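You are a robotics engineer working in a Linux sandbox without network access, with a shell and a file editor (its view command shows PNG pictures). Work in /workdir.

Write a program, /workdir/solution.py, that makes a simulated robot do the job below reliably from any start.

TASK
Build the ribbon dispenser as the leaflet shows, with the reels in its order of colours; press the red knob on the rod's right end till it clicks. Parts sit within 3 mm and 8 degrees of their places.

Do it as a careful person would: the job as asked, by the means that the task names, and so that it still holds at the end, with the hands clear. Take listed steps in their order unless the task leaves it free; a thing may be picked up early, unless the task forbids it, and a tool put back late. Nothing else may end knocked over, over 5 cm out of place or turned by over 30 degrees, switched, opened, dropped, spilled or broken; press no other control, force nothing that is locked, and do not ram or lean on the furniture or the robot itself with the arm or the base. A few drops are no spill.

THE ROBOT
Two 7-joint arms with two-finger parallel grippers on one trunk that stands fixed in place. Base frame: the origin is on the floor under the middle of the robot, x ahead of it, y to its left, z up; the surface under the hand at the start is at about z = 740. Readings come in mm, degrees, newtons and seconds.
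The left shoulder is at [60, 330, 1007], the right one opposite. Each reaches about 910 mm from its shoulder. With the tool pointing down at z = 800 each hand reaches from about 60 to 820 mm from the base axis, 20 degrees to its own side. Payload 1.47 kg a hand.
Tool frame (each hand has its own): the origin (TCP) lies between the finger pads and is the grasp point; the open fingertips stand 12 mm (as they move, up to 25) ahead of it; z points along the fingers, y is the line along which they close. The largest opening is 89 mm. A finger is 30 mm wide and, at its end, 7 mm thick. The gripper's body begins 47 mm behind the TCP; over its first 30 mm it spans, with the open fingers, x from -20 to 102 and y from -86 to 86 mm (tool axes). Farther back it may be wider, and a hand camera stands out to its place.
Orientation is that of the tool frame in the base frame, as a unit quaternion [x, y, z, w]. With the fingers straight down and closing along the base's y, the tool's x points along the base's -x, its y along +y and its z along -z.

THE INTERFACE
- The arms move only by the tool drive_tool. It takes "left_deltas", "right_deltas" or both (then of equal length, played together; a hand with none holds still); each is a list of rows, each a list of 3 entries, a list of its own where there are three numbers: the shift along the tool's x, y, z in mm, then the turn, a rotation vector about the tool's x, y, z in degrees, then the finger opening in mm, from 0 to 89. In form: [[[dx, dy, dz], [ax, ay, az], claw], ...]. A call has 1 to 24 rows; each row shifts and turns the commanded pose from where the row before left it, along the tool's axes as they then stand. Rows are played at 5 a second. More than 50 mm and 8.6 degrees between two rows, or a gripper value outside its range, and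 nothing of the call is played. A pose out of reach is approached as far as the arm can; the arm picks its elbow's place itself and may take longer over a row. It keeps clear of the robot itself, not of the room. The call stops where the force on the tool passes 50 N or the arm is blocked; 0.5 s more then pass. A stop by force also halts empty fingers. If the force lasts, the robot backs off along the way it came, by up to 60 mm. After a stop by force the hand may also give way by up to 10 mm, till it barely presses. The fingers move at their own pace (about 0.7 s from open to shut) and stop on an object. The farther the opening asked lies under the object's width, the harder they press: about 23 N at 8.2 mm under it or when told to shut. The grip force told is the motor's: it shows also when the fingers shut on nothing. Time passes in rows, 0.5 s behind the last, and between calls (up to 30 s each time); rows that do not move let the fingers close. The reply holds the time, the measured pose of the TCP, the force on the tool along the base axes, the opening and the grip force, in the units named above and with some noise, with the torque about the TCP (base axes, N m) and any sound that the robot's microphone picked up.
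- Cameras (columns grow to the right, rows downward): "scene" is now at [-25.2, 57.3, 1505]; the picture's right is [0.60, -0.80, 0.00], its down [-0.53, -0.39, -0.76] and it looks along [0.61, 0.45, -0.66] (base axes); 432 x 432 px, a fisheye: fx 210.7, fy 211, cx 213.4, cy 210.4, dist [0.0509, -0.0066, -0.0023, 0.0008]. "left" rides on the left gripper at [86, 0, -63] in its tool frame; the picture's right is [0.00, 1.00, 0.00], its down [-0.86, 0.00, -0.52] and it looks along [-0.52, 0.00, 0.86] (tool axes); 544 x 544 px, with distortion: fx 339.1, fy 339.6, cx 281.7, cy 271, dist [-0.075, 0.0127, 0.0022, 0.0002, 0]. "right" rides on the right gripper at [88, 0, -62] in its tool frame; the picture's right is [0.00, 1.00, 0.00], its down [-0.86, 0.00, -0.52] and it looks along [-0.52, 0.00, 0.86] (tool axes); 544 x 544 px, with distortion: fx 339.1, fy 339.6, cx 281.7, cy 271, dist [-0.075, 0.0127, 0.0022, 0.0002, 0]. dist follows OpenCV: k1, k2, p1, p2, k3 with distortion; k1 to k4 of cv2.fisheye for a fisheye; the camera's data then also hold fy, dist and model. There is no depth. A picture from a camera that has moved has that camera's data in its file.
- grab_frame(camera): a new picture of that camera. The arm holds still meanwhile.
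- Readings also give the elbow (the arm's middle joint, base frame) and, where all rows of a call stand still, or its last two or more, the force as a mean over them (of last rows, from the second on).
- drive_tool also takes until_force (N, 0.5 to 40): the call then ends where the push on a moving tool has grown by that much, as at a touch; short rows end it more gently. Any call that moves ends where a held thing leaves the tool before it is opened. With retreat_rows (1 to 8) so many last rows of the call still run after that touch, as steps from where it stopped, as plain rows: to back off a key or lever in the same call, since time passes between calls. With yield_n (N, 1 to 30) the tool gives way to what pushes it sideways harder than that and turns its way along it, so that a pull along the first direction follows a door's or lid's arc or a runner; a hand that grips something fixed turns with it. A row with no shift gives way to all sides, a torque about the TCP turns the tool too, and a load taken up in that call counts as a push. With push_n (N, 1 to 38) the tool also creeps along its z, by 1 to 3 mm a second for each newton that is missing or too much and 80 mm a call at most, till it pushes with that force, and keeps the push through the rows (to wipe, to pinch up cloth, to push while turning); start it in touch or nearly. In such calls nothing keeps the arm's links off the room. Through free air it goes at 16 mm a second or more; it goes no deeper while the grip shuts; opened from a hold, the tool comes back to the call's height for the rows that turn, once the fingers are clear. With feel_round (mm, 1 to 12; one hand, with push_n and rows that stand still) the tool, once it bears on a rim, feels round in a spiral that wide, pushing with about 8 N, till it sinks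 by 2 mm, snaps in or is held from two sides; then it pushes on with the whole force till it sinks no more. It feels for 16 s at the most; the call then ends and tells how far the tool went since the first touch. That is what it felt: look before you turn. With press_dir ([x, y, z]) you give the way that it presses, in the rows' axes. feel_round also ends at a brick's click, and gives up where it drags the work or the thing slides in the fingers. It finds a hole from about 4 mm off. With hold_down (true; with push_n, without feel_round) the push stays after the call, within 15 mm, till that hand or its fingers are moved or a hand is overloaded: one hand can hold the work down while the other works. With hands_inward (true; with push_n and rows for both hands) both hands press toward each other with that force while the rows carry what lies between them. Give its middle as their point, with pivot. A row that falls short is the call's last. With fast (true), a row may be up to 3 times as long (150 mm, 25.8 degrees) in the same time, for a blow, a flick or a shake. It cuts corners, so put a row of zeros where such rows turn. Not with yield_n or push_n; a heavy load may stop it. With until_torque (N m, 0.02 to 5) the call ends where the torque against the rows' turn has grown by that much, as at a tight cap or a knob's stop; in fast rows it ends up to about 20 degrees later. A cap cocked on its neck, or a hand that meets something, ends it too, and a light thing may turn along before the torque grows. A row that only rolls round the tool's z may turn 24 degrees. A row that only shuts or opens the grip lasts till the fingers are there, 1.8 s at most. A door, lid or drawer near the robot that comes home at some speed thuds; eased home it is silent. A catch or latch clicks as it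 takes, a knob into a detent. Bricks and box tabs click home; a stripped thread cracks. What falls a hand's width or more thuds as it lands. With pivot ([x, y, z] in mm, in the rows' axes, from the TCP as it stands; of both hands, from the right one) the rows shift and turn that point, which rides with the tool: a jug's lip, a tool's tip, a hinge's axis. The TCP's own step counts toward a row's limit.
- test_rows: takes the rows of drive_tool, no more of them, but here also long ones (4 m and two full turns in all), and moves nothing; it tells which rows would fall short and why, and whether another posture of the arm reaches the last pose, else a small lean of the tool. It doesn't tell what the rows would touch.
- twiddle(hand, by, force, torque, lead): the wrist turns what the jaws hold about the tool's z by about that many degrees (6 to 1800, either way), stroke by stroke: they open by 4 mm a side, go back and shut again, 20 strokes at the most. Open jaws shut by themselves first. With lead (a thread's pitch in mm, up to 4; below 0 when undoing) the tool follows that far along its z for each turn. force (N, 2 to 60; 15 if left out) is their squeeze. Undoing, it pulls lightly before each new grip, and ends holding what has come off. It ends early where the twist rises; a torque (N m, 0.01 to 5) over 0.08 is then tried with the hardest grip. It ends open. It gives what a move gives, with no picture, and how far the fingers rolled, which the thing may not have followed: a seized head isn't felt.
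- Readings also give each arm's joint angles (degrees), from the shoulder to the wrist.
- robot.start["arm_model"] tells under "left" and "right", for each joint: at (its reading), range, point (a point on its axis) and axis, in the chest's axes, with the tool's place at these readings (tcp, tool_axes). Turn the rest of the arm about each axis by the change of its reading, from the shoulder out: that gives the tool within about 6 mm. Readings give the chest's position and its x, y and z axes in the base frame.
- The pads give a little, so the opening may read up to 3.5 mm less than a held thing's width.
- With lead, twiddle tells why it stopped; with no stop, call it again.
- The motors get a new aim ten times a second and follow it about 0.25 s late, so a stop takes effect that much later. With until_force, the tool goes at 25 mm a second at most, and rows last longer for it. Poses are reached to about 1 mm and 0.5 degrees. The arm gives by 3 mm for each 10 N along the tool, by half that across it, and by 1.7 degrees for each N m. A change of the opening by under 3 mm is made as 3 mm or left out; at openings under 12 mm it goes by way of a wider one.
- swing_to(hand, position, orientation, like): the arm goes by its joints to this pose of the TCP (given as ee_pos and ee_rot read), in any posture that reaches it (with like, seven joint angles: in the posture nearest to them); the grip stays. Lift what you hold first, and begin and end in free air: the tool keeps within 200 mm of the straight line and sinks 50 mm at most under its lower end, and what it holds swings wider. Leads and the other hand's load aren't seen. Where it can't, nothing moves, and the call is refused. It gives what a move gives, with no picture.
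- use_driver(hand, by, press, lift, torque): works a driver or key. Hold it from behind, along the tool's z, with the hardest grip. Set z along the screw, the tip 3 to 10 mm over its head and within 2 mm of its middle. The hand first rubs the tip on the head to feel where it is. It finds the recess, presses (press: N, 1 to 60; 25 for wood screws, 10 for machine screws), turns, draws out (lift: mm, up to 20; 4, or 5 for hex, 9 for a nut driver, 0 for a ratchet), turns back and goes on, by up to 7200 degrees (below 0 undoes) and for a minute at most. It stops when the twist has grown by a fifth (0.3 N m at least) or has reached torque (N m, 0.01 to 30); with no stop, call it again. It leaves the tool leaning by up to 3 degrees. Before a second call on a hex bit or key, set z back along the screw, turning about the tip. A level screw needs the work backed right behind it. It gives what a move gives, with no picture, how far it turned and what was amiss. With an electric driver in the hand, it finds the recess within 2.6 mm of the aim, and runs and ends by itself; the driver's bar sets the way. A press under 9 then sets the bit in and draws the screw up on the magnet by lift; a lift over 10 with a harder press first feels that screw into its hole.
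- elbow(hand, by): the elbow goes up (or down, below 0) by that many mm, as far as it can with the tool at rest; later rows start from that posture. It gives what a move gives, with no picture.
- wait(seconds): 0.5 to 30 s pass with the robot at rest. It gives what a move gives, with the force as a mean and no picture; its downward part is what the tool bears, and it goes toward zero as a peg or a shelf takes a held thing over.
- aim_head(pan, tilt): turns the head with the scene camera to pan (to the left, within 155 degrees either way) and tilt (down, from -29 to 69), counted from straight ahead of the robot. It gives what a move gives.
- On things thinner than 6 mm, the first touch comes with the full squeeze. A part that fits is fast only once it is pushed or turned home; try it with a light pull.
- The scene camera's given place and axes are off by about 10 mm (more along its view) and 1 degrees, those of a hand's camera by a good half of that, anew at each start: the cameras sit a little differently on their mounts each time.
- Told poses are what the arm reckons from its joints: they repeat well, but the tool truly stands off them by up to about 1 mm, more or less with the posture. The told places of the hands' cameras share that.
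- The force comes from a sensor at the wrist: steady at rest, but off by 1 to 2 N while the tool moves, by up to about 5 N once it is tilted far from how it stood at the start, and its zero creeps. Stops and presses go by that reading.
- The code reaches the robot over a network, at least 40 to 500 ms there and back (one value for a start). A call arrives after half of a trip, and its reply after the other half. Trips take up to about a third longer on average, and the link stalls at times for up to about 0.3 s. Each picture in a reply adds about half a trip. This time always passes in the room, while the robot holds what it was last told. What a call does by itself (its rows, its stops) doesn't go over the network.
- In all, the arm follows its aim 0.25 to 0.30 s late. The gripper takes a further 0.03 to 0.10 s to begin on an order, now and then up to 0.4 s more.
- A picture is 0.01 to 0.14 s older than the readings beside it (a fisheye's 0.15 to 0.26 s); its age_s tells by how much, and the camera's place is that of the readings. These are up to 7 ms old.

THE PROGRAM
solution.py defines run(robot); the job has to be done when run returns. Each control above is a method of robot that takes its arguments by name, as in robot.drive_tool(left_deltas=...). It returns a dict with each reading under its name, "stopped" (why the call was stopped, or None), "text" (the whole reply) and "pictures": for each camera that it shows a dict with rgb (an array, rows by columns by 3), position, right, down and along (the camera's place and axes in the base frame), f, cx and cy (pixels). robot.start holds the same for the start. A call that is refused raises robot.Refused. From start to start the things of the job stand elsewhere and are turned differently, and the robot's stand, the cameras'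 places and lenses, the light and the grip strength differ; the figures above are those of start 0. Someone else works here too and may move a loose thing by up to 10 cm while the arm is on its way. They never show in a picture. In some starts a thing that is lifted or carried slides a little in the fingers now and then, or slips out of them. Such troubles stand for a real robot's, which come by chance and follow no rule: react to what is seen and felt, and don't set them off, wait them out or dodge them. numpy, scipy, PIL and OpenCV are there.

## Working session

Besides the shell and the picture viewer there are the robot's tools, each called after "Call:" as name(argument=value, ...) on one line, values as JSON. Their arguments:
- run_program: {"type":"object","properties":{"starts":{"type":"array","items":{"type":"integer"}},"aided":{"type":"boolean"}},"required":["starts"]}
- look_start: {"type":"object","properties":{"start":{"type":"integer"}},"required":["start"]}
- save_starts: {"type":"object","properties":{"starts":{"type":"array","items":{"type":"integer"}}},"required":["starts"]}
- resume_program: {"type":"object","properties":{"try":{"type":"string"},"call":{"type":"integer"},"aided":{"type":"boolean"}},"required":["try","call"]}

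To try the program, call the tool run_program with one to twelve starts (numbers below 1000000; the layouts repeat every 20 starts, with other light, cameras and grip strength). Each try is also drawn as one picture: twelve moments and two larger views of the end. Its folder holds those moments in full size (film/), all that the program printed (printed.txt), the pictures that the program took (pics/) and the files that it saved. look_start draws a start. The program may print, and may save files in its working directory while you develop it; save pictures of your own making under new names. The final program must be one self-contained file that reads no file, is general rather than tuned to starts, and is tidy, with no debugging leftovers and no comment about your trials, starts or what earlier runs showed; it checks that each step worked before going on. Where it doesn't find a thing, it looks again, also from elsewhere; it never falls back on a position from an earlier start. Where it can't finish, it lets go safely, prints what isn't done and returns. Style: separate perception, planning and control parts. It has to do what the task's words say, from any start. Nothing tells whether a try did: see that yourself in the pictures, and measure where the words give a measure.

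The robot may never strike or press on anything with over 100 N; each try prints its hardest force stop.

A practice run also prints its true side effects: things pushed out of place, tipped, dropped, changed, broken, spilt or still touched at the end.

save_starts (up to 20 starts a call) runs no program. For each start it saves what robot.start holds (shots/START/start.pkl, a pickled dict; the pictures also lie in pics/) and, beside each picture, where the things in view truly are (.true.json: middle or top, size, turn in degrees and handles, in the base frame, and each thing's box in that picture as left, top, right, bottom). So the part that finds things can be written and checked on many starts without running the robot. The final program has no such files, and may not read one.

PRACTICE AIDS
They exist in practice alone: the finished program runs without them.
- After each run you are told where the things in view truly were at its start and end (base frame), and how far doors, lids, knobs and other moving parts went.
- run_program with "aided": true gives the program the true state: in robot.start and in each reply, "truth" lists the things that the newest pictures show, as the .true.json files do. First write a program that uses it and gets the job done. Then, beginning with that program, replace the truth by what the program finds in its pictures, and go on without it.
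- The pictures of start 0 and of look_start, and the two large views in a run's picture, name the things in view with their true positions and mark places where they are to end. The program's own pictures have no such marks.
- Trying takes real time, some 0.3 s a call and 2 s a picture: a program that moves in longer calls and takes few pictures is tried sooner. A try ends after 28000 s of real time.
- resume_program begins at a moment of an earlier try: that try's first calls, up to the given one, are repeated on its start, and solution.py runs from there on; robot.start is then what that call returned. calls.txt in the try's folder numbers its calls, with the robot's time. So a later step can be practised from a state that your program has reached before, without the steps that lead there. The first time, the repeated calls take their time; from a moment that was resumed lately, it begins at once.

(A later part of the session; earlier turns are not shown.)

```bash
cd /workdir; cat src/f_*.py src/z_dev.py dev/sab.py
```

```text
# ---------------------------------------------------------------------------
# Control: driving the arms
# ---------------------------------------------------------------------------

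class Slipped(Exception):
    """What a hand held is no longer between its fingers."""

    def __init__(self, hand):
        super().__init__(f"something slipped from the {hand} hand")
        self.hand = hand


class Arms:
    """Drives the hands by poses in the base frame, and keeps count of what they were last told."""

    def __init__(self, robot):
        self.robot, self.reading = robot, robot.start
        self.aim = {hand: self.pose(hand) for hand in HANDS}
        self.claw = {hand: self.width(hand) for hand in HANDS}
        self.holding = {}       # for each hand that holds something, how wide that is
        self.snaps = 0          # how many snaps and clicks have been heard

    def pose(self, hand):
        pose = shift(*self.reading[hand + "_ee_pos"])
        pose[:3, :3] = Rotation.from_quat(self.reading[hand + "_ee_rot"]).as_matrix()
        return pose

    def width(self, hand):
        return float(self.reading[hand + "_gripper_width"])

    def force(self, hand):
        return np.array(self.reading.get(hand + "_mean force", self.reading[hand + "_force"]), float)

    def wound(self, hand):
        """The winding of the pose aimed at, on the side of the stops where the last joint is."""
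        wound, joint = winding(hand, self.aim[hand]), self.reading[hand + "_joint angles"][6] + 180
        return wound + 360 * np.round((joint - wound) / 360)

    def rows(self, hand, leg):
        steps = [untwist(inverse(a) @ b) for a, b in zip(leg, leg[1:])]
        return {hand + "_deltas": [[step[:3].tolist(), step[3:].tolist(), float(self.claw[hand])] for step in steps]}

    def can_play(self, hand, poses):
        """Asks the robot whether the poses are in reach."""
        leg = [self.aim[hand]] + poses[::-int(np.ceil(len(poses) / 24))][::-1]
        return "fall short" not in self.robot.test_rows(**self.rows(hand, leg))["text"]

    def raise_elbow(self, hand):
        """Brings an elbow that has strayed to one side back to the top."""
        top, elbow = high_elbow(hand, self.aim[hand]), np.array(self.reading[hand + "_elbow"])
        if np.linalg.norm(top - elbow) > 70:
            self.reading = self.robot.elbow(hand=hand, by=float(top[2] - elbow[2] + 10))
            self.check_holds()

    def drive(self, legs, **options):
        """One call, in which each hand that is named goes from pose to pose."""
        for hand, leg in legs.items():
            options.update(self.rows(hand, leg))
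            self.aim[hand] = leg[-1]
        self.reading = self.robot.drive_tool(**options)
        heard = [line for line in self.reading["text"].lower().splitlines() if "heard" in line]
        self.snaps += any("snap" in line or "click" in line for line in heard)
        for hand in HANDS:
            if hand not in legs and self.reading["stopped"] and apart(self.aim[hand], self.pose(hand))[0] > 1.2:
                self.aim[hand] = self.pose(hand)

    def play(self, hand, poses, **options):
        """Plays the poses as rows, and lets the readings correct the aim. Returns what was amiss, or None."""
        for first in range(0, len(poses), 24):
            leg = [self.aim[hand]] + poses[first:first + 24]
            self.drive({hand: leg}, **options)
            if self.reading["stopped"]:
                passed = [blend(a, b, share) for a, b in zip(leg, leg[1:]) for share in np.linspace(0, 1, 21)]
                self.aim[hand] = min(passed, key=lambda pose: sum(apart(pose, self.pose(hand))))
                break
        self.check_holds()
        distance, angle = apart(self.aim[hand], self.pose(hand))
        if np.linalg.norm(self.force(hand)) > 7:
            return self.reading["stopped"] or "the hand bears on something"
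        if distance > 4 or angle > 2:
            self.aim[hand] = self.pose(hand)
            return self.reading["stopped"] or "the pose is out of reach"
        self.aim[hand] = blend(self.aim[hand], self.pose(hand), 0.7)
        return self.reading["stopped"]

    def check_holds(self):
        for hand, width in self.holding.items():
            if self.width(hand) < width - 3.5:
                del self.holding[hand]
                raise Slipped(hand)

    def glide(self, hand, goals, step=25.0, **options):
        """Goes straight through the goals."""
        return self.play(hand, track(hand, self.aim[hand], self.wound(hand), goals, step), **options)

    def feel(self, hand, *goals, force=4.0, step=5.0):
        """Goes slowly through the goals, till the hand meets something."""
        return self.glide(hand, goals, step, until_force=force)

    def squeeze(self):
        """Presses the hands toward each other, ever harder till something snaps, and parts them again."""
        snaps, between = self.snaps, self.pose("left")[:3, 3] - self.pose("right")[:3, 3]
        for force in (10, 15, 20, 25, 30, 36):
            self.drive({hand: [self.aim[hand]] * 7 for hand in HANDS}, push_n=force, hands_inward=True,
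                       pivot=(between / 2 @ self.pose("right")[:3, :3]).tolist())
            if self.snaps > snaps:
                break
        spans = np.r_[np.linspace(0, 0.7 * force + 8, 9), 0.7 * force + 8]
        self.drive({hand: [shift(*SIDE[hand] * span * unit(between)) @ self.aim[hand] for span in spans]
                    for hand in HANDS})
        self.aim = {hand: self.pose(hand) for hand in HANDS}

    def trim(self, hand, goal, back, within=0.35, point=(0, 0, 0)):
        """Lines a point of the tool up with the goal, each time coming from the side that back points to."""
        for _ in range(4):
            miss = carry(goal, point) - carry(self.pose(hand), point)
            if np.linalg.norm(np.cross(miss, unit(back))) < within and apart(goal, self.pose(hand))[1] < within + 0.2:
                return
            if self.play(hand, [shift(*back) @ goal, goal]):
                return

    def wiggle(self, hand, way, steps):
        """Moves by some steps along the way, swaying a little so that nothing that is drawn out stays jammed."""
        start = self.aim[hand]
        sway = [0.5, 0.5, -0.5, -0.5] * steps
        poses = [shift(*way * (i + 1) / steps) @ start @ shift(sway[i], sway[i]) for i in range(steps)]
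        return self.play(hand, poses + [shift(*way) @ start] * 4)

    def set_claw(self, hand, opening):
        self.claw[hand] = opening
        self.holding.pop(hand, None)
        self.play(hand, [self.aim[hand]] * 3)

    def grip(self, hand, width):
        """Shuts the fingers. Tells whether they hold something of this width."""
        self.set_claw(hand, 0)
        if -4 < self.width(hand) - width < 2.5:
            self.holding[hand] = self.width(hand)
        return hand in self.holding

    def picture(self, hand):
        return self.robot.grab_frame(camera=hand)["pictures"][hand]


# ======================= development only =======================
import pickle, time, base64, zlib, traceback, os
np.set_printoptions(precision=2, suppress=True, linewidth=200)
DEV = dict(calls=0, log=[], job=None, snaps=[], truth=None, t0=time.time())
def log(*a):
    j = DEV['job']
    DEV['log'].append('[%d %.0f] ' % (DEV['calls'], j.arms.reading['t'] if j else 0) + ' '.join(str(x) for x in a))
def state_of(job):
    S = job.scene; L = lambda l: (l.pose, l.mean, l.spread)
    par = lambda t: t.parent if t.parent in HANDS else -1 if t.parent is S.table else S.things.index(t.parent)
    return dict(things=[(t.kind, par(t), L(t.link), t.colour) for t in S.things], mounts={h: L(S.mounts[h]) for h in HANDS},
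                lenses={h: S.lenses[h].error for h in HANDS}, table=L(S.table.link), leaflets=S.leaflets,
                order=[S.things.index(r) for r in job.order] if job.order else None, aim=dict(job.arms.aim), claw=dict(job.arms.claw), holding=dict(job.arms.holding),
                extra={k: copy.deepcopy(v) for k, v in vars(job).items() if k not in ('arms', 'scene', 'planner', 'tools', 'latest', 'order')},
                reading={k: v for k, v in job.arms.reading.items() if k not in ('pictures', 'truth', 'arm_model')})
def restore(job, st):
    S = job.scene
    def setl(l, v): l.pose, l.mean, l.spread = v
    S.things = [Thing(k, None, np.eye(4), (0,) * 6) for k, *_ in st['things']]
    for t, (k, p, l, c) in zip(S.things, st['things']):
        t.parent = p if p in HANDS else S.table if p == -1 else S.things[p]; setl(t.link, l); t.colour = c
    for h in HANDS: setl(S.mounts[h], st['mounts'][h]); S.lenses[h].error = st['lenses'][h]
    setl(S.table.link, st['table']); S.leaflets = st['leaflets']
    job.order = [S.things[i] for i in st['order']] if st['order'] else None
    job.arms.aim, job.arms.claw = dict(st['aim']), dict(st['claw'])
    vars(job).update(st['extra']); job.arms.holding = dict(st.get('holding', {}))
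class Rec:
    def __init__(s, robot): s.r = robot; s.start = robot.start; s.Refused = robot.Refused
    def __getattr__(s, name):
        def call(**kw):
            DEV['calls'] += 1
            out = getattr(s.r, name)(**kw)
            if out.get('truth'): DEV['truth'] = out['truth']
            DEV['last'] = out
            return out
        return call
def _wrap(cls, name, after=None, before=None):
    f = getattr(cls, name)
    def g(self, *a, **k):
        if before: before(self, *a, **k)
        out = f(self, *a, **k)
        if after: after(self, out, *a, **k)
        return out
    setattr(cls, name, g)
KNOWN = ('t:', 'left', 'right', 'chest', 'head pan')
def _played(A, out, hand, poses, **o):
    if not poses: return
    e = untwist(inverse(poses[-1]) @ A.pose(hand)); e[:3] = A.pose(hand)[:3, 3] - poses[-1][:3, 3]
    extra = [l for l in A.reading['text'].split('\n') if not l.startswith(KNOWN) and not l.startswith('stopped')]
    log(' ', hand[0], len(poses), o or '', 'p', A.pose(hand)[:3, 3].round(1), 'e', e.round(1), 'F', A.force(hand), 'w', A.width(hand), 'STOP ' + out[:70] if out else '', *extra)
_wrap(Arms, 'play', _played)
def _driven(A, out, legs, **o):
    if len(legs) > 1: log('  both', o.get('push_n'), *[x for h in HANDS for x in (A.pose(h)[:3, 3].round(1), A.force(h))], A.reading['stopped'], 'snaps', A.snaps)
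_wrap(Arms, 'drive', _driven)
_wrap(Arms, 'can_play', lambda A, out, h, p: out or log('cannot', h, p[-1][:3, 3].round(), DEV['last']['text'][:150]))
_re = Arms.raise_elbow
def _relb(A, h):
    n, e = DEV['calls'], A.reading[h + '_elbow']; _re(A, h)
    if 0 and DEV['calls'] > n: log('  elbow', h, np.round(e), np.round(A.reading[h + '_elbow']), np.round(A.reading[h + '_joint angles']), (A.pose(h) - A.aim[h])[:3, 3].round(1))
Arms.raise_elbow = _relb
_ch = Arms.check_holds
def _chk(A):
    try: _ch(A)
    except Slipped as e:
        log('SLIPPED', e.hand, A.pose(e.hand)[:3, 3].round(), A.reading['stopped']); raise
Arms.check_holds = _chk
def _looked(job, out, *hands):
    n = DEV['calls'] - len(hands)
    for v in out: n += 1; v.n = n
    DEV['snaps'].append(dict(call=DEV['calls'], state=state_of(job), truth=DEV['truth'], views=[dict(n=v.n, hand=v.hand, pic={k: x for k, x in v.picture.items() if k != 'rgb'}, openings=v.openings, tools={h: [l.pose for l in c] for h, c in v.tools.items()}) for v in out]))
_wrap(Job, 'look', _looked)
def _ns(views): return [v.n for v in views]
def _pp(p): return '%s yaw %.1f' % (p[:3, 3].round(1), yaw_of(p))
_wrap(Scene, 'follow', lambda S, out, views, c: log('follow', _ns(views), c.kind, out, _pp(c.pose()), 'moved', c.link.strayed()[[0, 1, 5]], 'agree %.2f' % agreement(traces_of(views, [c] + S.load(c), S.things)), 'slack', *[views[0].tools[v.hand][1].strayed() for v in views]))
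_wrap(Scene, 'gauge', lambda S, out, views, p: log('gauge', _ns(views), p.kind, out, untwist(DEV['job'].hold[p.parent] @ p.link.pose), 'agree', *['%.2f' % agreement(traces_of([v], [p], S.things)) for v in views]))
_wrap(Scene, 'sees', lambda S, out, views, p: log('sees', _ns(views), p.kind, out, p.link.strayed(), 'agree %.2f' % agreement(traces_of(views, [p], S.things))))
_wrap(Scene, 'find', lambda S, out, views, k: log('find', k, out, _pp(S.the(k).pose()) if out else ''))
_wrap(Scene, 'tell_bore', lambda S, out, v, k: log('bore', v.n, k.link.pose[:3, 0].round(1)))
_wrap(Scene, 'seek', lambda S, out, views, p, *a: log('seek', _ns(views), p.kind, p.colour, out, carry(p.pose(), p.shape.middle).round(1), 'x', p.pose()[:3, 0].round(2), 'z', p.pose()[:3, 2].round(2), 'agree %.2f' % agreement(traces_of(views[:4], [p], S.things)), 'truth', *[np.round(t['centre']) for t in DEV['truth'] or [] if p.kind in t['name'].split()[-1] and np.linalg.norm(np.array(t['centre']) - carry(p.pose(), p.shape.middle)) < 25]))
_wrap(Planner, 'site', lambda P, out, *a: log('site', _pp(out)))
_wrap(Planner, 'grasp', lambda P, out, h, p, pl=None, *a: out[1] and log('grasp', h, p.kind, 'rescue' if pl is None else '', 'cost %.1f' % out[0], 'tilt %.0f' % tilt(p.pose() @ out[2] @ out[3]), 'w', out[1].width, out[1].opening, 'hold', untwist(out[3] @ inverse(FINGERS_DOWN)).round()))
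_wrap(Planner, 'route', lambda P, out, h, *a: out[1] and np.isfinite(out[1]) and log('route', h, 'short', out[1]))
def _step(name):
    def before(job, *a, **k):
        log('==', name, *[x.kind for x in a if isinstance(x, Thing)], 'real %.0f cpu %.0f' % (time.time() - DEV['t0'], time.process_time()))
        DEV.setdefault('marks', {})[DEV['calls']] = (name, state_of(job))
    if hasattr(Job, name): _wrap(Job, name, before=before)
for _n in ('hand_on', 'leave', 'fetch', 'search', 'inspect', 'recover', 'set_down', 'drag'): _step(_n)
_init = Job.__init__
def _new(job, robot):
    _init(job, robot); DEV['job'] = job
    if RESUME:
        DEV['calls'], st = pickle.loads(zlib.decompress(base64.b64decode(RESUME)))
        restore(job, st); job.arms.reading = st['reading']
        for h in HANDS: job.latest[h] = View(dict(st['pics'][h], rgb=np.zeros((544, 544, 3), np.uint8)), h, job.scene.mounts[h], job.scene.lenses[h], {g: [Link()] for g in HANDS}, {})
        job.survey = lambda: None; job.set_board = lambda *a: None
Job.__init__ = _new
_run = run
def run(robot):
    try: _run(Rec(robot))
    except Exception: print(traceback.format_exc()[-900:])
    finally:
        log('end real %.0f cpu %.0f' % (time.time() - DEV['t0'], time.process_time()))
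        DEV.setdefault('marks', {})[DEV['calls']] = ('end', state_of(DEV['job']))
        open('log.txt', 'w').write('\n'.join(DEV['log']) + '\n')
        pickle.dump(dict(snaps=DEV['snaps'], marks=DEV['marks']), open('snaps.pkl', 'wb'))
        print(DEV['log'][-1])
MISHAPS = 40
SAB = dict(rng=np.random.default_rng(int(time.time() * 1000) % 2**32), left=None, part=None, done=set(), p=0.5)
def _sab_drive(s, **kw):
    j = DEV['job']; cut = False
    for h in list(j.arms.holding):
        part = j.planner.held_by(h); key = h + '_deltas'
        if part is None or key not in kw or part.kind == 'board': continue
        if part not in SAB['done']:
            SAB['done'].add(part); SAB['part'] = part
            SAB['left'] = int(SAB['rng'].uniform(16, 46)) if SAB['rng'].random() < SAB['p'] else None
        if SAB['left'] is not None and SAB['part'] is part and 'until_force' not in kw:
            rows, k = kw[key], SAB['left']
            if k < min(len(rows), 19):
                w = min(j.arms.holding[h] + 10, 89); z = [0, 0, 0]
                kw[key] = rows[:k] + [[a, b, w] for a, b, _ in rows[k:k + 2]] + [[z, z, w], [z, z, 0], [z, z, 0]]
                SAB['left'] = None; cut = True
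            else: SAB['left'] = max(k - len(rows), 0)
    out = Rec.__getattr__(s, 'drive_tool')(**kw)
    if cut:
        out = Rec.__getattr__(s, 'wait')(seconds=0.8); out['stopped'] = 'dev drop'; log('DROP', SAB['part'].kind)
    return out
Rec.drive_tool = _sab_drive
```

```bash
cd /workdir; sed -n 1,330p src/g_*.py
```

```text
# ---------------------------------------------------------------------------
# The job
# ---------------------------------------------------------------------------

ATTEMPTS = 5
MISHAPS = 12
HOVER = 70.0                                    # how far back a hand stops to look before it grips
TOOL_SLACK = (0.5, 0.5, 0.5, 0.12, 0.12, 0.12)     # how far a tool may stand off its reading
SURVEY = [("left", (520, 230), 440, 12, 17), ("right", (520, -120), 440, -3, 17),
          ("left", (680, 260), 440, 15, 30), ("right", (680, -60), 400, 0, 30),
          ("left", (600, 520), 440, 25, 25), ("right", (450, -260), 300, -70, 15),
          ("left", (450, 330), 330, 60, 15), ("right", (450, 20), 320, -25, 15),
          ("right", (450, -200), 330, -40, 15), ("left", (480, 100), 280, 35, 25)]
PLATES = (("cheek", 5), ("cheek", 0), ("divider", 1), ("divider", 2), ("divider", 3), ("divider", 4))
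ON_BOARD = {"reel": (1.5, 0.7, 0.5, 0, 2, 2), "divider": (0.5, 0.5, 0.5, 0.7, 2, 1), "cheek": (0.5, 0.5, 0.5, 0.7, 2, 1),
            "rod": (3, 0.7, 0.7, 0, 0.4, 0.4), "knob": (3, 0.7, 0.7, 0, 2, 2), "bar": (2, 0.7, 0.7, 0, 0.4, 0.4)}
# From a part's place on the board: where it waits to be gauged, from how far to the side it is watched there, the height
# from which it is lowered, and the shifts by which it is tried till it goes in.
PLATE_APPROACH = ((0, 0, 46), 70, 12.5, ((0, 0), (0, -0.7), (0, 0.7), (0.6, 0), (-0.6, 0), (0, -1.4), (0, 1.4),
                                         (0.7, 0.7), (-0.7, -0.7), (0.7, -0.7), (-0.7, 0.7)))
APPROACH = {"cheek": PLATE_APPROACH, "divider": PLATE_APPROACH,
            "reel": ((0, 0, 51), 0, 45, ((0, 0), (1.2, 0), (-1.2, 0), (2.4, 0), (-2.4, 0))),
            "bar": ((0, -22, 45), 50, 13, ((0, 0), (0, -0.7), (0, 0.7), (0, -1.4), (0, 1.4)))}
OFFSETS = ((0, 0), (0, 0), (1.2, 0), (-1.2, 0), (0, 1.2), (0, -1.2))    # by which the rod and the knob are tried
# What it costs if this hand places a kind of part, and what handing a part on costs.
HANDEDNESS = {"cheek": {"right": 0, "left": 15}, "divider": {"right": 0, "left": 15}, "reel": {"left": 0, "right": 15},
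              "rod": {"left": 0}, "knob": {"right": 0}, "bar": {"left": 0, "right": 0}}
HANDING_ON = 28
BOARD_FRONT = Box([-92, -45, BOARD_TOP], [92, 0, BOARD_TOP]).lattice(15.0)
# Shut fingers behind the rod's head and behind the knob.
BACKSTOP = holds((-ROD_HALF - FINGER_HALF, 0, 0), (14,), 0, (0,))[0][1]
PUSHER = holds((KNOB_HALF + FINGER_HALF, 0, 0), (14,), 0, (180,))[0][1]


class Trouble(Exception):
    """Something that the robot can't put right."""


class Lost(Exception):
    """A part is not where it ought to be, or can't be got there as it is held."""

    def __init__(self, part):
        super().__init__(f"the {part.kind} is astray")
        self.part = part


class Job:
    def __init__(self, robot):
        self.arms, self.scene = Arms(robot), Scene()
        self.planner = Planner(self.scene, self.arms)
        self.tools, self.latest, self.hold = {}, {}, {}
        self.order, self.site, self.clicked, self.drags = None, None, False, 0

    @property
    def board(self):
        return self.scene.the("board")

    # Moving and looking

    def travel(self, hand, goal, opening, anyhow=False):
        """Takes a hand to the goal, if the way is clear and in reach, or by the best way. Tells whether it got there."""
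        poses, short = self.planner.route(hand, goal, opening)
        if not poses or not anyhow and (short > 0 or not self.arms.can_play(hand, poses)):
            return False
        self.arms.claw[hand] = opening
        amiss = self.arms.play(hand, poses + poses[-1:])
        if amiss:
            self.arms.glide(hand, [raised(self.arms.aim[hand], 30)])
        self.arms.raise_elbow(hand)
        return not amiss

    def get_to(self, hand, goal, opening):
        """The same, but the other hand makes room if it has to."""
        if self.travel(hand, goal, opening):
            return True
        self.retire(OTHER[hand], goal)
        return self.travel(hand, goal, opening, anyhow=True)

    def move(self, hand, goal, opening=None):
        for attempt in range(4):
            if self.get_to(hand, goal, self.arms.claw[hand] if opening is None else opening):
                return
            if attempt:
                self.retire(hand)
        raise Trouble(f"the {hand} hand can't get to where it is needed")

    def retire(self, hand, *others):
        """Takes a hand out of the way of the other, and of these poses that it is to go to."""
        rest = self.planner.rest(hand, [self.arms.aim[OTHER[hand]], *others])
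        self.arms.play(hand, self.planner.route(hand, rest, self.arms.claw[hand])[0])
        self.arms.raise_elbow(hand)

    def stand(self):
        """The chains of links that lead to the tools as they now stand."""
        for hand in HANDS:
            if hand not in self.tools or sum(apart(self.tools[hand][0].pose, self.arms.pose(hand))) > 0.4:
                self.tools[hand] = [Link(self.arms.pose(hand)), Link(np.eye(4), TOOL_SLACK)]
        return dict(self.tools)

    def look(self, *hands):
        openings = {hand: self.arms.width(hand) for hand in HANDS}
        for hand in hands:
            self.latest[hand] = View(self.arms.picture(hand), hand, self.scene.mounts[hand], self.scene.lenses[hand],
                                     self.stand(), openings)
        return [self.latest[hand] for hand in hands]

    def watch(self, hand, points, yaw, pitch, distance=260):
        """Looks at the points, toward about this yaw."""
        wishes = [(abs(a) / 15 + abs(b) / 10 + c / 30, distance + c, yaw + a, pitch + b)
                  for a in range(-45, 46, 15) for b in (-20, -10, 0, 8) for c in (0, 30, 60, 100)]
        for tool in itertools.islice(self.planner.vantages(hand, self.latest[hand], points, wishes), 15):
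            if self.travel(hand, tool, OPEN):
                break
        return self.look(hand)

    def watch_board(self, hand, points, yaw, pitch):
        """The same, with the points and the yaw given in the board's frame."""
        return self.watch(hand, carry(self.board.pose(), points), yaw + yaw_of(self.board.pose()), pitch)

    def look_round(self, spot):
        """Looks at a spot on the table from four sides."""
        spot = np.r_[spot[:2], self.scene.height]
        points, views = spot + Box([-60, -60, 0], [60, 60, 0]).lattice(30.0), []
        for hand in HANDS:
            self.retire(OTHER[hand])
            for side in (130, 55):
                views += self.watch(hand, points, bearing(hand, shift(*spot)) + SIDE[hand] * side, 28, 280)
        return views

    def look_over(self, aside=(0, 0), hands=HANDS):
        """Looks over the whole table."""
        views = []
        for hand, spot, *where in SURVEY:
            if hand in hands:
                self.get_to(hand, looking_at([*np.add(spot, aside), self.scene.height], *where), OPEN)
                views += self.look(hand)
        return views

    def survey(self):
        """Finds the cameras' places, the things, and the order of the colours; if need be from other places."""
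        for aside in ((0, 0), (35, -45), (-30, 45)):
            missing = self.scene.take_stock(self.look_over(aside))
            self.order = None if missing else self.scene.read_order()
            if self.order:
                return
        raise Trouble(f"the {missing} is not to be seen" if missing else "the leaflet can't be read")

    def search(self, carrier):
        """Looks over the table for the board or a holder that is no longer where it was."""
        spot, views = carrier.pose()[:3, 3], []
        free = [hand for hand in HANDS if not self.planner.held_by(hand)]
        hand = max(free, key=lambda hand: SIDE[hand] * spot[1])
        self.retire(OTHER[hand])
        for side in (0, 70, -70, None):
            if side is None:
                views += self.look_over(hands=free)
            else:
                toward = bearing(hand, shift(*spot)) + SIDE[hand] * 25
                self.get_to(hand, looking_at(spot + [0, side, 0], 380, toward, 18), OPEN)
                views += self.look(hand)
            if self.scene.find(views, carrier.kind):
                if self.scene.follow(self.scene.best_views(views, carrier, 3), carrier):
                    return
        raise Trouble(f"the {carrier.kind} is not to be seen")

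    def recover(self, part):
        """Finds a thing that has fallen or is not where it was thought to be. If it is still held, it is set down."""
        scene = self.scene
        if part.parent in HANDS:
            self.set_down(part.parent)
        spot = carry(part.pose(), part.shape.middle)
        part.put(scene.table, shift(*spot[:2]) @ turn(z=yaw_of(part.pose())), ON_TABLE)
        if part is self.board:
            return self.search(part)
        for attempt in range(4):
            views = self.look_round(spot)
            self.check_carriers(views, spot)
            if scene.seek(views, part, spot, 60):
                return
            if attempt % 2 == 0:
                scene.seek(views + self.look_over((30 * attempt, 0)), part, spot, 220)
            spot = carry(part.pose(), part.shape.middle)
        raise Trouble(f"the {part.kind} is not to be seen")

    def check_carriers(self, views, spot):
        """Makes sure of where the board and the holders near a spot stand."""
        for carrier in self.scene.all_of("board", *SEATS):
            near = carrier.shape.hull.at(carrier.pose()).gap(np.r_[spot[:2], self.scene.height]) < 50
            if near and not self.scene.follow(self.scene.best_views(views, carrier, 2), carrier):
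                self.search(carrier)

    # Taking and putting

    def take(self, hand, part, choose):
        """Grips a thing and lifts it. choose gives the grip, the turn of the thing and the hold on it."""
        arms = self.arms
        for attempt in range(ATTEMPTS):
            grip, way, hold = choose()
            if grip is None:
                raise Trouble(f"the {part.kind} lies where it can't be gripped")
            tool = part.pose() @ way @ hold
            if self.reach(hand, part, way @ hold, grip.opening, wary=attempt % 2 == 0):
                start, unladen = arms.aim[hand], arms.force(hand)[2]
                if arms.grip(hand, grip.width):
                    seat = part.parent, part.link.pose, part.link.spread
                    part.put(hand, inverse(hold), grip.play)
                    self.hold[hand] = hold
                    if self.draw_out(hand, unladen - grip.weight):
                        if part is not self.board:
                            arms.glide(hand, [raised(arms.aim[hand], 16)], step=8)
                        self.planner.balked.clear()
                        return grip
                    arms.glide(hand, [start], step=3)
                    part.put(*seat)
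                arms.set_claw(hand, grip.opening)
                arms.glide(hand, [backed(arms.aim[hand], 50)])
            if attempt or part.parent is self.scene.table:
                self.planner.balked.append(tool)
        raise Lost(part)

    def reach(self, hand, part, hold, opening, wary):
        """Brings the open fingers to a hold on a thing, looking on the way whether it stays. Tells whether it got
        there. If it is not wary, it goes on also where the fingers keep it from seeing the thing."""
        arms, scene = self.arms, self.scene
        carrier = part if part is self.board else part.parent
        seated = carrier in scene.things
        tool = part.pose(self.stand()) @ hold
        self.move(hand, backed(tool, HOVER), OPEN)
        for back, leeway in ((self.planner.standoff(part, hold, opening), 12), (3, 5), (0, 3)):
            views, planned, first = self.look(*(HANDS if part.in_hand() else [hand])), tool, back > 3
            if seated and not scene.follow(views, carrier) and first:
                self.search(carrier)
                return False
            if scene.sees(views, part):
                if part.kind == "knob" and first:
                    scene.tell_bore(self.latest[hand], part)
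                tool = part.pose(self.stand()) @ hold
            elif first and not part.in_hand():
                raise Lost(part)
            elif first or wary:
                break
            if sum(apart(tool, planned)) > leeway:
                break
            arms.claw[hand] = opening
            if back:
                blocked = arms.feel(hand, backed(tool, back), step=10)
            else:
                arms.trim(hand, tool, -3 * tool[:3, 2], within=0.5)
                blocked = arms.feel(hand, tool)
                if not blocked:
                    return True
            if blocked:
                break
        arms.glide(hand, [backed(planned, HOVER)])
        return False

    def hand_on(self, giver, opening, part, place):
        """Passes a part to the other hand, which takes it as it is needed for its place."""
        arms, taker, grip = self.arms, OTHER[giver], GRIPS[part.kind]
        for attempt, (tool, way, hold) in enumerate(self.planner.meetings(giver, opening, part, place)[:ATTEMPTS]):
            self.retire(taker)
            if not (self.get_to(giver, tool, 0)
                    and self.travel(taker, backed(tool @ part.link.pose @ way @ hold, HOVER), OPEN)
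                    and self.reach(taker, part, way @ hold, grip.opening, attempt == 0)):
                continue
            if arms.grip(taker, grip.width):
                part.put(taker, inverse(hold), grip.play)
                self.hold[taker] = hold
                arms.set_claw(giver, opening)
                arms.glide(giver, [backed(arms.aim[giver], 60)], step=12)
                return self.retire(giver)
            arms.set_claw(taker, grip.opening)
            arms.glide(taker, [backed(arms.aim[taker], HOVER)])
        raise Lost(part)

    def drag(self, part):
        """Draws a part that lies too near to something into the open."""
        arms, (hand, start, end) = self.arms, self.planner.drag(part)
        self.move(hand, raised(start, 20), 0)
        arms.feel(hand, raised(start, -20), force=2.5, step=4)
        move = shift(*(end - start)[:3, 3])
        arms.glide(hand, [arms.aim[hand], move @ arms.aim[hand]], step=4, push_n=4)
        arms.glide(hand, [raised(arms.aim[hand], 40)], step=10)
        part.put(part.parent, move @ part.link.pose, LOOSE)
        self.drags += 1

    def draw_out(self, hand, least_force):
        """Lifts a gripped thing. Stops and says so if it is too heavy, because its holder comes along."""
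        for rise in (8, 14):
            self.arms.wiggle(hand, rise * UP, 6)
            if self.arms.force(hand)[2] < least_force - 0.45:
                return False
        return True

    def let_go(self, hand, part, parent, pose, spread):
        self.arms.set_claw(hand, GRIPS[part.kind].release)
        part.put(parent, pose, spread)
        self.arms.glide(hand, [backed(self.arms.aim[hand], 50)], step=12)

    def set_down(self, hand):
        """Lays what a hand still holds on bare table, and lifts the hand from where the thing has left it."""
        arms, part = self.arms, self.planner.held_by(hand)
        if arms.holding.pop(hand, None):
            self.retire(OTHER[hand])
            self.get_to(hand, raised(self.planner.clear_spot(hand), 30), 0)
            arms.feel(hand, raised(arms.aim[hand], self.scene.height - 3 - self.planner.lowest(hand)), force=3, step=4)
            arms.set_claw(hand, min(arms.width(hand) + 12, OPEN))
        part.put(self.scene.table, inverse(self.scene.table.pose()) @ part.pose(self.stand()), LOOSE)
        arms.glide(hand, [backed(arms.aim[hand], 50)], step=12)

    def gauge(self, hand, part, points, yaw):
        """Measures board and held part with both cameras, the free one looking from about this side. Returns what turns
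        a wished pose of the part on the board into the tool's pose, or None if they were not both seen."""
        views = self.watch_board(OTHER[hand], points, yaw, 55) + self.look(hand)
        if not self.scene.follow(views, self.board):
            self.search(self.board)
            return None
        if not self.scene.gauge(views, part):
            return None
        self.scene.settle(views, [self.board, part] + self.scene.load(self.board), ((2, 2),))
        tools = views[0].tools
        tail = inverse(part.pose(tools)) @ tools[hand][0].pose
        return lambda pose: self.board.pose() @ pose @ tail

    def bring(self, hand, part, waiting, points, yaw):
        """Holds a part at a pose on the board and gauges it there, with these points of the board in view."""
        for aside in (0, 0, -25, 25, 0):
            tool = self.board.pose() @ waiting @ inverse(part.link.pose)
```

```bash
cd /workdir; sed -n 331,620p src/g_*.py
```

```text
            if apart(tool, self.arms.aim[hand])[0] > 15:
                self.move(hand, raised(tool, 18))
            self.arms.feel(hand, tool)
            tool_for = self.gauge(hand, part, points, yaw + aside)
            if tool_for and apart(tool_for(waiting), self.arms.aim[hand])[0] < 15:
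                return tool_for
        raise Lost(part)

    def confirm(self, hand, part):
        """Makes sure that a part is seen where it was put."""
        views, place = self.look(hand), part.link.mean
        for yaw in (70, 110, None):
            if not self.scene.follow(views, self.board):
                self.search(self.board)
            elif self.scene.sees(views, part) and self.in_place(part, place):
                return
            if yaw:
                self.retire(OTHER[hand])
                views = self.watch_board(hand, carry(place, part.shape.core), yaw, 35)
        raise Lost(part)

    def in_place(self, part, place):
        """Whether a part is within 3 mm and 8 degrees of a place. Along the rod, the plates keep a reel near enough;
        and till the click, rod and knob may stand out a little."""
        along = 5 if part.kind == "reel" else 14 if part.kind in ("rod", "knob") and not self.clicked else 3
        for way in GRIPS[part.kind].ways:
            miss = untwist(inverse(self.board.pose() @ place @ way) @ part.pose())
            if np.linalg.norm(miss[:3] / [along, 3, 3]) < 1 and np.linalg.norm(miss[3:]) < 8:
                return True
        return False

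    def done(self, part, place):
        """Whether a part is on the board at this place. One that has fallen into it counts."""
        if part.parent is self.scene.table and self.in_place(part, place):
            part.put(self.board, inverse(self.board.pose()) @ part.pose(), ON_BOARD[part.kind])
        return part.parent is self.board and apart(part.link.pose, place)[0] < PITCH / 2

    def board_stays(self, hand, before):
        """Tells from a new picture whether the board still stands where it did."""
        return self.scene.follow(self.look(hand), self.board) and apart(before, self.board.pose())[0] < 3.5

    def set_board(self):
        """Turns the board's front to the robot, at a site that leaves room for both hands."""
        board, grip, planner = self.board, GRIPS["board"], self.planner
        if self.site is not None and sum(apart(self.site, board.pose())) < 20:
            return
        site = self.site = planner.site()
        if sum(apart(site, board.pose())) < 1:
            return
        body, boxes = hand_skin(grip.opening), planner.fixtures([board])
        hand, hold = min(((hand, hold) for hand in HANDS for _, hold in grip.holds), key=lambda option: sum(
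            planner.best_way(option[0], pose, grip.ways, option[1], body, boxes)[0] for pose in (board.pose(), site)))
        self.take(hand, board, lambda: (grip, np.eye(4), hold))
        self.move(hand, raised(site, 20) @ hold)
        self.arms.feel(hand, raised(site, -4) @ hold, force=4, step=4)
        self.let_go(hand, board, self.scene.table, inverse(self.scene.table.pose()) @ site, ON_TABLE)
        self.move(hand, backed(site @ hold, HOVER + 30), OPEN)
        if not self.scene.follow(self.look(hand), board):
            self.search(board)

    def fetch(self, part, place):
        """Gets a part into a hand, by way of the other if need be. Returns the hand, and the place as it suits that."""
        planner, hands = self.planner, HANDEDNESS[part.kind]
        plans = [(price, hand, place) for hand, price in hands.items()]
        plans += [(HANDING_ON + hands.get(OTHER[hand], 40) / 5, hand, None) for hand in HANDS]
        least, (extra, hand, goal) = HOPELESS, plans[0]
        for plan in sorted(plans, key=lambda plan: plan[0]):
            cost, grip, _, _ = planner.grasp(plan[1], part, plan[2], least - plan[0])
            if grip:
                least, (extra, hand, goal) = plan[0] + cost, plan
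        if least - extra > CRAMPED and part.parent is self.scene.table and self.drags < 3:
            self.drag(part)
            raise Lost(part)
        self.drags = 0
        grip = self.take(hand, part, lambda: planner.grasp(hand, part, goal)[1:])
        if goal is None:
            if OTHER[hand] not in hands:
                raise Lost(part)
            self.hand_on(hand, grip.release, part, place)
            hand = OTHER[hand]
        return hand, place @ planner.place_way(hand, part, place, self.hold[hand])[1]

    def lower_in(self, part, place):
        """Takes a part and lowers it into its place on the board."""
        waiting, side, gate, offsets = APPROACH[part.kind]
        hand, place = self.fetch(part, place)
        waiting = shift(*waiting) @ place
        points = np.vstack([carry(waiting, part.shape.core[:60]), carry(place, part.shape.core[:20])])
        for _ in range(ATTEMPTS):
            tool_for, before = self.bring(hand, part, waiting, points, 90 + side * SIDE[hand]), self.board.pose()
            tools = [tool_for(shift(x + self.leaning(part, place), y) @ place) for x, y in offsets]
            self.arms.feel(hand, tool_for(waiting))
            if self.peck(hand, tools, gate) and self.board_stays(OTHER[hand], before):
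                self.let_go(hand, part, self.board, place, ON_BOARD[part.kind])
                return self.confirm(OTHER[hand], part)
            self.arms.glide(hand, [raised(self.arms.aim[hand], gate), raised(tool_for(waiting), 20)], step=8)
        raise Lost(part)

    def peck(self, hand, tools, gate):
        """Comes gently down to each of these poses in turn, from the gate's height. Tells whether one was reached."""
        for tool in tools:
            self.arms.feel(hand, raised(tool, gate), raised(tool, -3), step=3.5)
            short = self.arms.pose(hand)[2, 3] - tool[2, 3]
            if short < 2 or short > gate:
                return short < 2
        return False

    def leaning(self, part, place):
        """How far along the board the tops of the plates on both sides of a reel's place lean."""
        tops = [carry(plate.link.pose, [0, 0, 50])[0] - place[0, 3] for plate in self.scene.load(self.board)
                if plate.kind in ("cheek", "divider") and abs(plate.link.pose[0, 3] - place[0, 3]) < PITCH]
        return np.clip(np.mean(tops), -1.2, 1.2) if part.kind == "reel" else 0.0

    # The steps of the leaflet

    def set_plates(self):
        """Sets the cheeks, then the dividers. While the board's middle is free, it can be put back if it was moved."""
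        for kind, slot in PLATES:
            if not any(self.done(part, SLOTS[slot]) for part in self.scene.all_of(kind)):
                if len(self.scene.load(self.board)) < 3:
                    self.set_board()
                spare = [part for part in self.scene.all_of(kind) if part.parent is not self.board]
                self.lower_in(min(spare, key=lambda part: (part.parent is not self.scene.table, part.pose()[0, 3])),
                              SLOTS[slot])

    def set_reels(self):
        for reel, bay in zip(self.order, BAYS):
            if not self.done(reel, bay):
                self.lower_in(reel, bay)

    def thread_rod(self):
        """Pushes the rod in from the left while the other hand watches that the board stays."""
        arms, rod = self.arms, self.scene.the("rod")
        if self.done(rod, ROD_PLACE):
            return
        self.inspect()
        place, shaft = self.fetch(rod, ROD_PLACE)[1], ROD_HALF - ROD_NECK
        waiting = shift(-shaft - 12) @ place
        points = carry(waiting, np.linspace(0, 100, 30)[:, None] * [1, 0, 0] + [0, 0, 5])
        for y, z in OFFSETS:
            tool_for, target = self.bring("left", rod, waiting, points, 90), shift(0, y, z) @ place
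            tip, along = carry(rod.link.pose, [ROD_HALF, 0, 0]), self.board.pose()[:3, 0]
            arms.trim("left", tool_for(shift(-shaft - 3) @ target), -3 * along, 0.5, tip)
            self.watch_board("right", BOARD_FRONT, 90, 50)
            if self.push_rod([tool_for(shift(-out) @ target) for out in (163, 132, 101, 70, 39, 8, 0)]):
                out = (tool_for(target) - arms.pose("left"))[:3, 3] @ along
                self.let_go("left", rod, self.board, shift(-out) @ place, ON_BOARD["rod"])
                return self.confirm("right", rod)
            arms.glide("left", [tool_for(waiting)], step=8)
        raise Lost(rod)

    def push_rod(self, strokes):
        """Goes from pose to pose, each a plate farther. Tells whether the rod went in and not the board along."""
        self.scene.follow(self.look("right"), self.board)
        start = self.board.pose()
        for tool in strokes[:-1]:
            self.arms.feel("left", tool, step=6)
            if not self.board_stays("right", start) or apart(tool, self.arms.pose("left"))[0] > 3:
                return False
        for _ in range(3):
            self.arms.feel("left", strokes[-1], force=3, step=3)
            if apart(strokes[-1], self.arms.pose("left"))[0] < 2.5:
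                break
        return True

    def set_knob(self):
        """Slides the knob over the rod's tip, while the other hand's shut fingers back the rod's head."""
        arms, rod, knob = self.arms, self.scene.the("rod"), self.scene.the("knob")
        if self.done(knob, KNOB_PLACE):
            return
        place = self.fetch(knob, KNOB_PLACE)[1]
        waiting = shift(50, 0, 10) @ place
        points = carry(waiting, circle(-KNOB_HALF - 1, 8)[::4])
        for y, z in OFFSETS:
            tool_for = self.bring("right", knob, waiting, points, 30)
            tip = carry(rod.link.pose, [ROD_HALF, 0, 0])
            target = shift(0, y + tip[1] - place[1, 3], z + tip[2] - place[2, 3]) @ place
            arms.feel("right", tool_for(shift(24) @ target))
            self.close_in("left", ROD_PLACE @ BACKSTOP)
            arms.trim("right", tool_for(shift(18) @ target), 3 * self.board.pose()[:3, 0], 0.6)
            arms.feel("right", tool_for(shift(2.5) @ target), force=6, step=2)
            if apart(tool_for(target), arms.pose("right"))[0] < 6:
                arms.set_claw("right", GRIPS["knob"].release)
                knob.put(self.board, shift(2) @ place, ON_BOARD["knob"])
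                arms.glide("right", [tool_for(shift(32) @ place)], step=10)
                return
            arms.glide("right", [tool_for(shift(30) @ target)], step=5)
            self.draw_back("left")
        raise Lost(knob)

    def close_in(self, hand, pose):
        """Brings the shut fingers from outside to a pose at the board's end."""
        tool, outside = (self.board.pose() @ shift(-SIDE[hand] * out) @ pose for out in (0, 12))
        if sum(apart(outside, self.arms.aim[hand])) > 30:
            self.move(hand, raised(outside, 45), 0)
        self.arms.set_claw(hand, 0)
        self.arms.feel(hand, outside, tool, force=6, step=4)

    def draw_back(self, hand):
        outside = shift(*-SIDE[hand] * 10 * self.board.pose()[:3, 0]) @ self.arms.aim[hand]
        self.arms.glide(hand, [outside, raised(outside, 50)], step=12)

    def press_knob(self):
        """Presses the knob home between the shut fingers of both hands, till it clicks."""
        knob = self.scene.the("knob")
        for _ in range(3):
            if self.clicked:
                return
            snaps = self.arms.snaps
            self.close_in("left", ROD_PLACE @ BACKSTOP)
            self.close_in("right", shift(2) @ KNOB_PLACE @ PUSHER)
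            self.arms.squeeze()
            self.clicked = self.arms.snaps > snaps
            for hand in HANDS:
                self.draw_back(hand)
            knob.put(self.board, KNOB_PLACE, ON_BOARD["knob"])
            self.watch_board("right", carry(KNOB_PLACE, knob.shape.core), 110, 35)
            self.confirm("right", knob)
        if not self.clicked:
            raise Trouble("the knob does not click")

    def set_bar(self):
        if not self.done(self.scene.the("bar"), BAR_PLACE):
            self.lower_in(self.scene.the("bar"), BAR_PLACE)

    def inspect(self):
        """Looks at the dispenser from both sides, and makes sure that each part is in its place."""
        scene, views, parts = self.scene, [], self.scene.load(self.board)
        for hand in HANDS:
            self.retire(OTHER[hand])
            views += self.watch_board(hand, BOARD_FRONT + 30 * UP, 90 + SIDE[hand] * 35, 40)
        if not scene.follow(views, self.board):
            self.search(self.board)
        for part in parts:
            place = min(ALL_PLACES[part.kind], key=lambda place: apart(place, part.link.pose)[0])
            if not self.in_place(part, place) or part.colour and not scene.has_its_colour(views, part):
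                if self.clicked and part.kind != "bar":
                    raise Trouble(f"a {part.kind} is not in its place")
                raise Lost(part)

    # The whole

    def build(self):
        """Goes through the steps. After a mishap the lost thing is sought, and what is still to do is taken up again."""
        self.survey()
        lost = None
        for _ in range(MISHAPS):
            try:
                if lost:
                    self.recover(lost)
                for step in (self.set_plates, self.set_reels, self.thread_rod, self.set_knob, self.press_knob,
                             self.set_bar, self.inspect):
                    step()
                return
            except Slipped as slip:
                lost = self.planner.held_by(slip.hand)
            except Lost as loss:
                lost = loss.part
        raise Trouble(f"the {lost.kind} can't be got into its place")

    def leave(self):
        """Sets down what the hands still hold, and takes them out of the way."""
        for hand in HANDS:
            if self.planner.held_by(hand):
                self.set_down(hand)
        for hand in HANDS:
            self.retire(hand)

    def undone(self):
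        """Words for what is not yet on the board."""
        if not self.order:
            return ["everything"]
        wanted = {kind: len(places) for kind, places in ALL_PLACES.items()}
        for part in self.scene.load(self.board):
            wanted[part.kind] -= 1
        return [f"{count} x {kind}" for kind, count in wanted.items() if count] + ["the knob's click"] * (not self.clicked)


def run(robot):
    job = Job(robot)
    try:
        job.build()
    except (Trouble, robot.Refused) as trouble:
        print(f"Stopped: {trouble}. Not done: {', '.join(job.undone()) or 'nothing else'}.")
    finally:
        job.leave()
```

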